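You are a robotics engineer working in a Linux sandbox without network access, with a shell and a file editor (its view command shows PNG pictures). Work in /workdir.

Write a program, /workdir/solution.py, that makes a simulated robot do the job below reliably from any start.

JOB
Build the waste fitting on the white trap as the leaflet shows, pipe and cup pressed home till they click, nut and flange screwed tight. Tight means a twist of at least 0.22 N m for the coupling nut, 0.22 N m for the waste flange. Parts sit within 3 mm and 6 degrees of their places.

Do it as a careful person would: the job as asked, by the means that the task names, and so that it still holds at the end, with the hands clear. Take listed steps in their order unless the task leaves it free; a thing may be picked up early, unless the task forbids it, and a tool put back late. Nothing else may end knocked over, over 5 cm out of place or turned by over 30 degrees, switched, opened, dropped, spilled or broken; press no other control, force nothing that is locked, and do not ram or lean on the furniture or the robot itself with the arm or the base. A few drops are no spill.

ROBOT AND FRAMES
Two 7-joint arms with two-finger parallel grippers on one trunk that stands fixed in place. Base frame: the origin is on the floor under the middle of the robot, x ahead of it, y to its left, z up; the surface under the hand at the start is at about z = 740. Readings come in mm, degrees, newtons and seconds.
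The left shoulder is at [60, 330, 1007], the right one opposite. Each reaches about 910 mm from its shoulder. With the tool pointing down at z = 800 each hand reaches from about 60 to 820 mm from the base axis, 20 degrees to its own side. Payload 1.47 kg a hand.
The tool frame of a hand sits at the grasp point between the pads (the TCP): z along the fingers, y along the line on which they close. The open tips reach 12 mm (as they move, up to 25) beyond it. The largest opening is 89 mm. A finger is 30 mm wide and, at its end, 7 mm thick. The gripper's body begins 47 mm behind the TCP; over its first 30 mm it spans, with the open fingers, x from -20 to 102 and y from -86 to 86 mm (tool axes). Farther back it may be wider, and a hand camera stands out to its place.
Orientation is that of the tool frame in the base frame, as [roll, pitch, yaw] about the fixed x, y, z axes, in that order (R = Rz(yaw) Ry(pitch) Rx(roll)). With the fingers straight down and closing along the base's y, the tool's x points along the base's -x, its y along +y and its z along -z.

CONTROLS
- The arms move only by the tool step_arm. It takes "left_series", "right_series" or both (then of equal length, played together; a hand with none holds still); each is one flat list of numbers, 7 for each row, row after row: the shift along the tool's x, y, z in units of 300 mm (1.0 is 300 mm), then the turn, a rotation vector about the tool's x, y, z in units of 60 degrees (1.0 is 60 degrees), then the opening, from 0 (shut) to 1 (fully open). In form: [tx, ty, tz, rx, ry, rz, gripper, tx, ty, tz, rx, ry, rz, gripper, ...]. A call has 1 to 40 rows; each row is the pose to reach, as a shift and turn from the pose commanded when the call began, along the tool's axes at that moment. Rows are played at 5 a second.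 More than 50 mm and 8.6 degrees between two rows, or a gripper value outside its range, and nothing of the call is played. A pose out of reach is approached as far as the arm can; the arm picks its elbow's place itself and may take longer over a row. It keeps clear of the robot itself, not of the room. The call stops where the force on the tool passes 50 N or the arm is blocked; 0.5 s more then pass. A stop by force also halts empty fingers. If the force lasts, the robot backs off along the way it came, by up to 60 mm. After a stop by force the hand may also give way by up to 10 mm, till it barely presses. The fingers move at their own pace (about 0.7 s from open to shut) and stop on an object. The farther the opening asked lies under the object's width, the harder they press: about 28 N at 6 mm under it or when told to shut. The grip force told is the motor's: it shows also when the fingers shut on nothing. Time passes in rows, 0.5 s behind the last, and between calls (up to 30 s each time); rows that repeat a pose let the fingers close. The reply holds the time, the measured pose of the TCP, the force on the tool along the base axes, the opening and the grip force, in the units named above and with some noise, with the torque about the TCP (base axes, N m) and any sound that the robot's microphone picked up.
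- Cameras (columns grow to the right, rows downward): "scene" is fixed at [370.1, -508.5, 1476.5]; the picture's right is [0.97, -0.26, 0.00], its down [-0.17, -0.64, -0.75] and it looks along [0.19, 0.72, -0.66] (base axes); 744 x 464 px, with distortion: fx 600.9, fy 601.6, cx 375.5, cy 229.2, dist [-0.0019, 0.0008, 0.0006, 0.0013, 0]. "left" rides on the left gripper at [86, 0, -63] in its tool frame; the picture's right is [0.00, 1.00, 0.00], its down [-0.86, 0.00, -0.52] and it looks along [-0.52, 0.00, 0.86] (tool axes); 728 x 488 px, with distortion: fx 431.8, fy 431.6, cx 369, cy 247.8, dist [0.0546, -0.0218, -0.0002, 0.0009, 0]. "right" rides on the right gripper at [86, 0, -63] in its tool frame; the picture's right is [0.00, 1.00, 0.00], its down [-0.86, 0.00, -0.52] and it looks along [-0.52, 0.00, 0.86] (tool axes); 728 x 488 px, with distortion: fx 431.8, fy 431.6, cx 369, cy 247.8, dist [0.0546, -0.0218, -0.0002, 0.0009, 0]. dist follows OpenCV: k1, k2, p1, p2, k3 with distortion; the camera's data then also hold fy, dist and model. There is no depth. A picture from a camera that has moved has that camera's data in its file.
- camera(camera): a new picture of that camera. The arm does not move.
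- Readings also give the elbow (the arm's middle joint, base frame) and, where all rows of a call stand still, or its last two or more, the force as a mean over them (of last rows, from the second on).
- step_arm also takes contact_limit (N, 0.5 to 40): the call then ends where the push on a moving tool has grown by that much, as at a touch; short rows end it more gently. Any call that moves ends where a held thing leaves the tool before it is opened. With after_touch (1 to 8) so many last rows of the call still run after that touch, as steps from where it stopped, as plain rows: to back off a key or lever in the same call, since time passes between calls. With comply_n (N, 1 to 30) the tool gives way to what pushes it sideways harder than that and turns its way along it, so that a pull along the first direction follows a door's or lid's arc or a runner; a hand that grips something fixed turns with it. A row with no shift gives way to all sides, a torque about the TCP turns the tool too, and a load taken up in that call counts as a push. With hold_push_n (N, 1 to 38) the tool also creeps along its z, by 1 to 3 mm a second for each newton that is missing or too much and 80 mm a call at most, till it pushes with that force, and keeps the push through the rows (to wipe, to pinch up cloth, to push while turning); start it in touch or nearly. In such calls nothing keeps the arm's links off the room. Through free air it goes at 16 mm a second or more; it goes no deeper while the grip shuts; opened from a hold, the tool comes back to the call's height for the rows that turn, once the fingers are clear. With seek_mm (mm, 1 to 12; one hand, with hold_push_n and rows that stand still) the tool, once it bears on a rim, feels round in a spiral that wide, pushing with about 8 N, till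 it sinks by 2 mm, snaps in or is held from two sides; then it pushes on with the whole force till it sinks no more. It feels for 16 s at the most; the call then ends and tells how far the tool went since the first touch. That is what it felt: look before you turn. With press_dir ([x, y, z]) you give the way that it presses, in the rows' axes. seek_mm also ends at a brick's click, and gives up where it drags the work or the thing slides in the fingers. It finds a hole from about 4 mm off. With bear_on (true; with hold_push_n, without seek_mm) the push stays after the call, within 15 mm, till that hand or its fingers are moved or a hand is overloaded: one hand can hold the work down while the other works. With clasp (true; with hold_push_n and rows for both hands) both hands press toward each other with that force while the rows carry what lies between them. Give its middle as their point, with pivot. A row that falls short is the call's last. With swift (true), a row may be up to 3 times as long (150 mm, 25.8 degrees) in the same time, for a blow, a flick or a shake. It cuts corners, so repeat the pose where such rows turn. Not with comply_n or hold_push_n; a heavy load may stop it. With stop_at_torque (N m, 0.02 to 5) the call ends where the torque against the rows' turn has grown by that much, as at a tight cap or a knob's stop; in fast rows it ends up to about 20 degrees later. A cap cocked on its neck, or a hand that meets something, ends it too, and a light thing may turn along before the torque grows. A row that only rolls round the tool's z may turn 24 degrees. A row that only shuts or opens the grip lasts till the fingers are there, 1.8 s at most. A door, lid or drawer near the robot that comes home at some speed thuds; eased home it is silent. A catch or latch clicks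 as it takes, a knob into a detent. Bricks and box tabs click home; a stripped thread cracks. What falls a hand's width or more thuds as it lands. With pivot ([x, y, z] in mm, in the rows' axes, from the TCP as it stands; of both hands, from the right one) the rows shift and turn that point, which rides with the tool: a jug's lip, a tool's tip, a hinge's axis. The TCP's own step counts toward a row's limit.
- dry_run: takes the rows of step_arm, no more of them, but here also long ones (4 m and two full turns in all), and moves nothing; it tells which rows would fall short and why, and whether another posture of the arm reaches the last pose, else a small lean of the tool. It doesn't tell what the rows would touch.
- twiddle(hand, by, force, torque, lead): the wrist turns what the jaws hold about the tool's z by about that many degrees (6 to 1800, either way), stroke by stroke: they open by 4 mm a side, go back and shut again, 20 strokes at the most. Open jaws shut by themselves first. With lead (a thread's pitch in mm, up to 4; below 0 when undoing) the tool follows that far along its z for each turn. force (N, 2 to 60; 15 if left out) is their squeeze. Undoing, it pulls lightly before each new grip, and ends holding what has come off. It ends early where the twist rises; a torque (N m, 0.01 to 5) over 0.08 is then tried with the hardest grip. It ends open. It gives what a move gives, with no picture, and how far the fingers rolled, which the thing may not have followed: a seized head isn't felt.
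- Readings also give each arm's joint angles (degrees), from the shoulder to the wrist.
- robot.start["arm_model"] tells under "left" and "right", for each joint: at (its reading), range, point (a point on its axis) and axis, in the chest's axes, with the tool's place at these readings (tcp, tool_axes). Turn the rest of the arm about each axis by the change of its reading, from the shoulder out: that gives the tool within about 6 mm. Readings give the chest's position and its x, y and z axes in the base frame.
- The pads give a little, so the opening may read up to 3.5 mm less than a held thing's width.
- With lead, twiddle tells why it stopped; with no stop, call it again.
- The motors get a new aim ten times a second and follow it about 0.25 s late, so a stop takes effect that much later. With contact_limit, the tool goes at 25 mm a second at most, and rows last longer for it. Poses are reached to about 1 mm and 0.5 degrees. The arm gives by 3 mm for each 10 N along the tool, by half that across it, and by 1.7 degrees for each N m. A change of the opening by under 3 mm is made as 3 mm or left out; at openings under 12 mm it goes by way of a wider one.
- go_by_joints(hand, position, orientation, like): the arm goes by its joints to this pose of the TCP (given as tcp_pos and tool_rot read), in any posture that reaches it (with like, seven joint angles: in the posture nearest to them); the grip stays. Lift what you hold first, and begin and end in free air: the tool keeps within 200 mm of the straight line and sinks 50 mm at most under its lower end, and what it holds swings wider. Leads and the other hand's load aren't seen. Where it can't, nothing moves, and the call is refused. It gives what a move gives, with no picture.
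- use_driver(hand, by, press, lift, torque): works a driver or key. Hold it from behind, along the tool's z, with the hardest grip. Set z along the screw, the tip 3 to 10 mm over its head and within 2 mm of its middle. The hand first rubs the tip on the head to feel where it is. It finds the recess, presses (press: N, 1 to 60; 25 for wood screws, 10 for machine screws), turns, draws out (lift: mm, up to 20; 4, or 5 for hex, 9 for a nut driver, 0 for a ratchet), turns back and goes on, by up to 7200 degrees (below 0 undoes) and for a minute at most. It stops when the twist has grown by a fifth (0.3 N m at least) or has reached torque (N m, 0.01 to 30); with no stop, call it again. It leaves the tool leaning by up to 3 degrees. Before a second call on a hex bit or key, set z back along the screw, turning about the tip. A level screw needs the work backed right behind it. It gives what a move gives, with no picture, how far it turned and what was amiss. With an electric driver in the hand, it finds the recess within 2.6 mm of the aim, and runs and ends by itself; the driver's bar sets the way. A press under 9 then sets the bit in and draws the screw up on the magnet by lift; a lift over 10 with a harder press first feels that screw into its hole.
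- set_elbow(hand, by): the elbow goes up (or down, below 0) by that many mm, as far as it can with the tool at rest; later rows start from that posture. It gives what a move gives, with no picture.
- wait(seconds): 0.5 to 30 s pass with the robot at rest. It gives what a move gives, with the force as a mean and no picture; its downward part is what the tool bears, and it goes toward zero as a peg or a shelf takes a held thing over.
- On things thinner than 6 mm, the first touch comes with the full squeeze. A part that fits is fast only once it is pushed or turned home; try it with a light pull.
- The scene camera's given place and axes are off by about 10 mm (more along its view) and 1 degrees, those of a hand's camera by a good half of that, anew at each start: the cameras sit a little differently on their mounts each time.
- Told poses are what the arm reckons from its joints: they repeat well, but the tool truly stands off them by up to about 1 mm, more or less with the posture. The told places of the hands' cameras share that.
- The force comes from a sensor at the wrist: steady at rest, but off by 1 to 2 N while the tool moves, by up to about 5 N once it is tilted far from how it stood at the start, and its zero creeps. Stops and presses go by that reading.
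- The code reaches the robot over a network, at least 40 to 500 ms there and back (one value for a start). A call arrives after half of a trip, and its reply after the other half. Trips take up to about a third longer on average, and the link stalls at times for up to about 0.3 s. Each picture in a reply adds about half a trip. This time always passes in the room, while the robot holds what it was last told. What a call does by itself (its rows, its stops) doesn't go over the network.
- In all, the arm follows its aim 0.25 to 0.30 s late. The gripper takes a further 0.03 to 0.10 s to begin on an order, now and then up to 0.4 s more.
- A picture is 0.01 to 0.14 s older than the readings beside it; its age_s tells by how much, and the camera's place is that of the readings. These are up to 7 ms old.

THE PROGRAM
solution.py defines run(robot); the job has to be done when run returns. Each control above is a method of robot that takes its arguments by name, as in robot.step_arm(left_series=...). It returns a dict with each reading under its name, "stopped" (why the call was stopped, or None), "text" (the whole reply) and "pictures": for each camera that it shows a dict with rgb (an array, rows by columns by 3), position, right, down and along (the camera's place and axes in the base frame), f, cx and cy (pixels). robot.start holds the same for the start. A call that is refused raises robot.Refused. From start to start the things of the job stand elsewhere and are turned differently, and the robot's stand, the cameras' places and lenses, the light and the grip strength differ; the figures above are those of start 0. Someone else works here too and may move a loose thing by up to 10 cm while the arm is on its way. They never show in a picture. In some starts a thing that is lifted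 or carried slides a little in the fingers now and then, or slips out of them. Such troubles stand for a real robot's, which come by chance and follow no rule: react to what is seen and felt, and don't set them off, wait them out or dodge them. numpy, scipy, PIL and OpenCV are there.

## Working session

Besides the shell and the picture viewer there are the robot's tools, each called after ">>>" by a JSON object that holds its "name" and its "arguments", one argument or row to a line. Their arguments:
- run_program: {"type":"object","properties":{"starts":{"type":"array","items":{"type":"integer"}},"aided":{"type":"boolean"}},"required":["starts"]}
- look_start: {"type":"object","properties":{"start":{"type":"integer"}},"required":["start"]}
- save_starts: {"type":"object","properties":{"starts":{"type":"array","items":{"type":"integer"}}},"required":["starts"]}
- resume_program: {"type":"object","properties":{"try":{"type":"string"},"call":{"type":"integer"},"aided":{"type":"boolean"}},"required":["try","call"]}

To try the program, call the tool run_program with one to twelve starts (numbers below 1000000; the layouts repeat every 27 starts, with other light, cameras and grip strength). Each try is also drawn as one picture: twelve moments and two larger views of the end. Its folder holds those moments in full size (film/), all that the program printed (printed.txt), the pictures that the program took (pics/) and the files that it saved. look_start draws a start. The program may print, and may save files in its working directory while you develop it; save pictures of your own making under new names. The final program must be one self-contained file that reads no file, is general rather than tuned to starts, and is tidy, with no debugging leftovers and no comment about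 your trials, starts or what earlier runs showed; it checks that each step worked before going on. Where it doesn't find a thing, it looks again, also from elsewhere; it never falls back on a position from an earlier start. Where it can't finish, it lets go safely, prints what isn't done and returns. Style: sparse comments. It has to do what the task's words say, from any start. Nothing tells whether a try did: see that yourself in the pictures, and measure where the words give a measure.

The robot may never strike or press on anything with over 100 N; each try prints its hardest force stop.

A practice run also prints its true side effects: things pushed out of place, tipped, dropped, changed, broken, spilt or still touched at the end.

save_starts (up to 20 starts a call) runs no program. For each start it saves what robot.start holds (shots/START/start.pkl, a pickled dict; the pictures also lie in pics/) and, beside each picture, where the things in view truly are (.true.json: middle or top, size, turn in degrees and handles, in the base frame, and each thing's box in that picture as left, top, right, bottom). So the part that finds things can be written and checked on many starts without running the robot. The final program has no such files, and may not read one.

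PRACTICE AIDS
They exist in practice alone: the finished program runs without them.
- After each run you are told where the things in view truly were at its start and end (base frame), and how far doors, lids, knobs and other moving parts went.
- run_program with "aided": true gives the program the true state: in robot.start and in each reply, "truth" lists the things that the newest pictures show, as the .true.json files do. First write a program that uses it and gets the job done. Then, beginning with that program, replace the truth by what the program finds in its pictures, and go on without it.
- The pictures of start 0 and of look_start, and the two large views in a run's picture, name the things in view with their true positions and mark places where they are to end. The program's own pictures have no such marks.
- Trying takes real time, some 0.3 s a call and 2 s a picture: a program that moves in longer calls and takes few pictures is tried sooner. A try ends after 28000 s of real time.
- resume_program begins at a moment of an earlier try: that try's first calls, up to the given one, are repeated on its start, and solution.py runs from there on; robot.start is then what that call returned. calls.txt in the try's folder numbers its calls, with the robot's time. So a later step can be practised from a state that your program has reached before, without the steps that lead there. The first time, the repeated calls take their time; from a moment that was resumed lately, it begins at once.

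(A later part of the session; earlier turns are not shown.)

View /workdir/tmp/m.png

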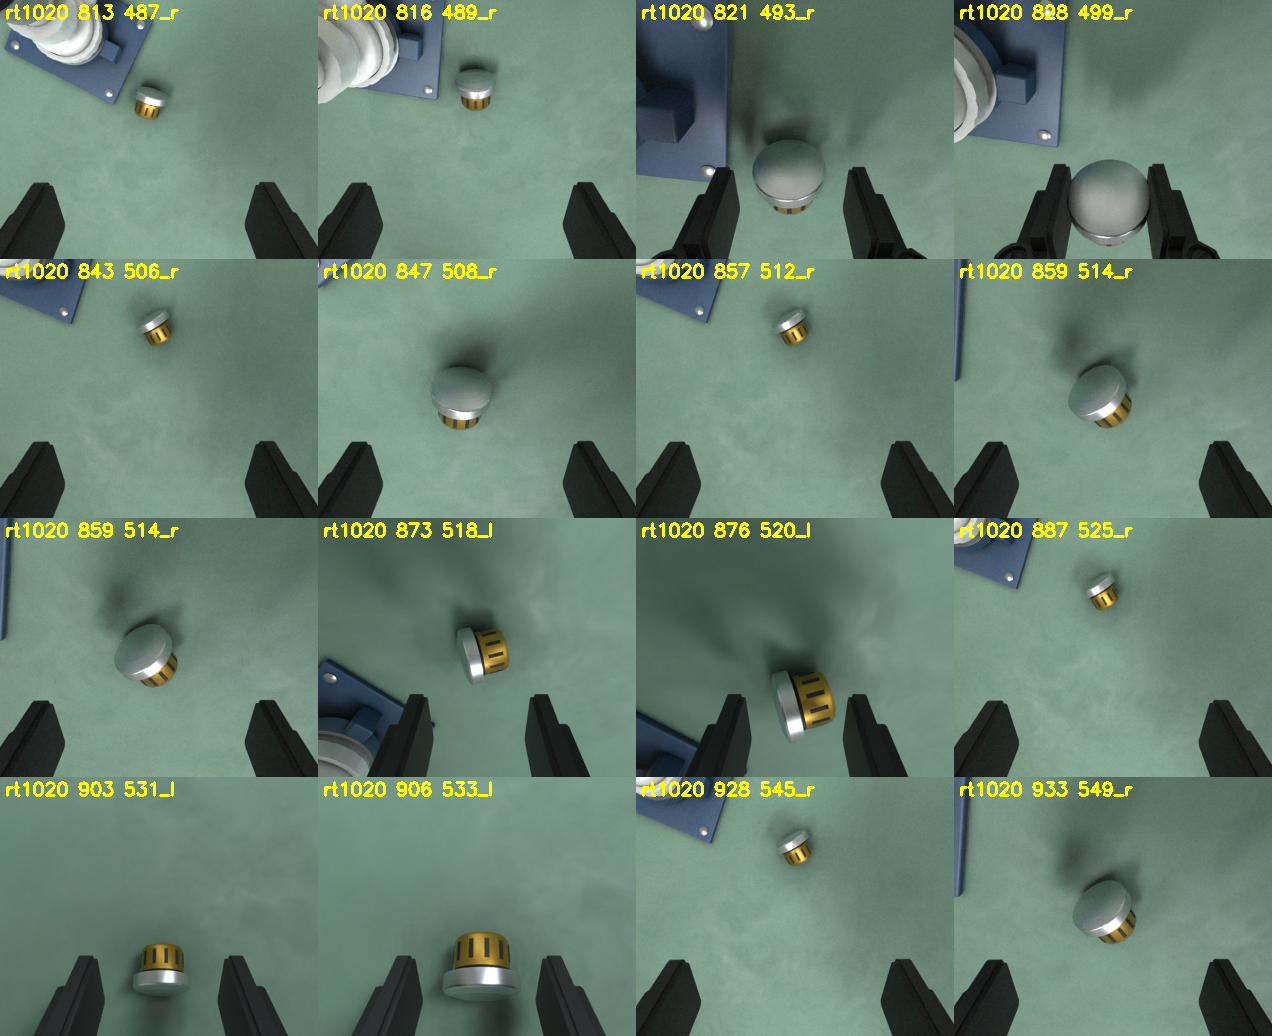

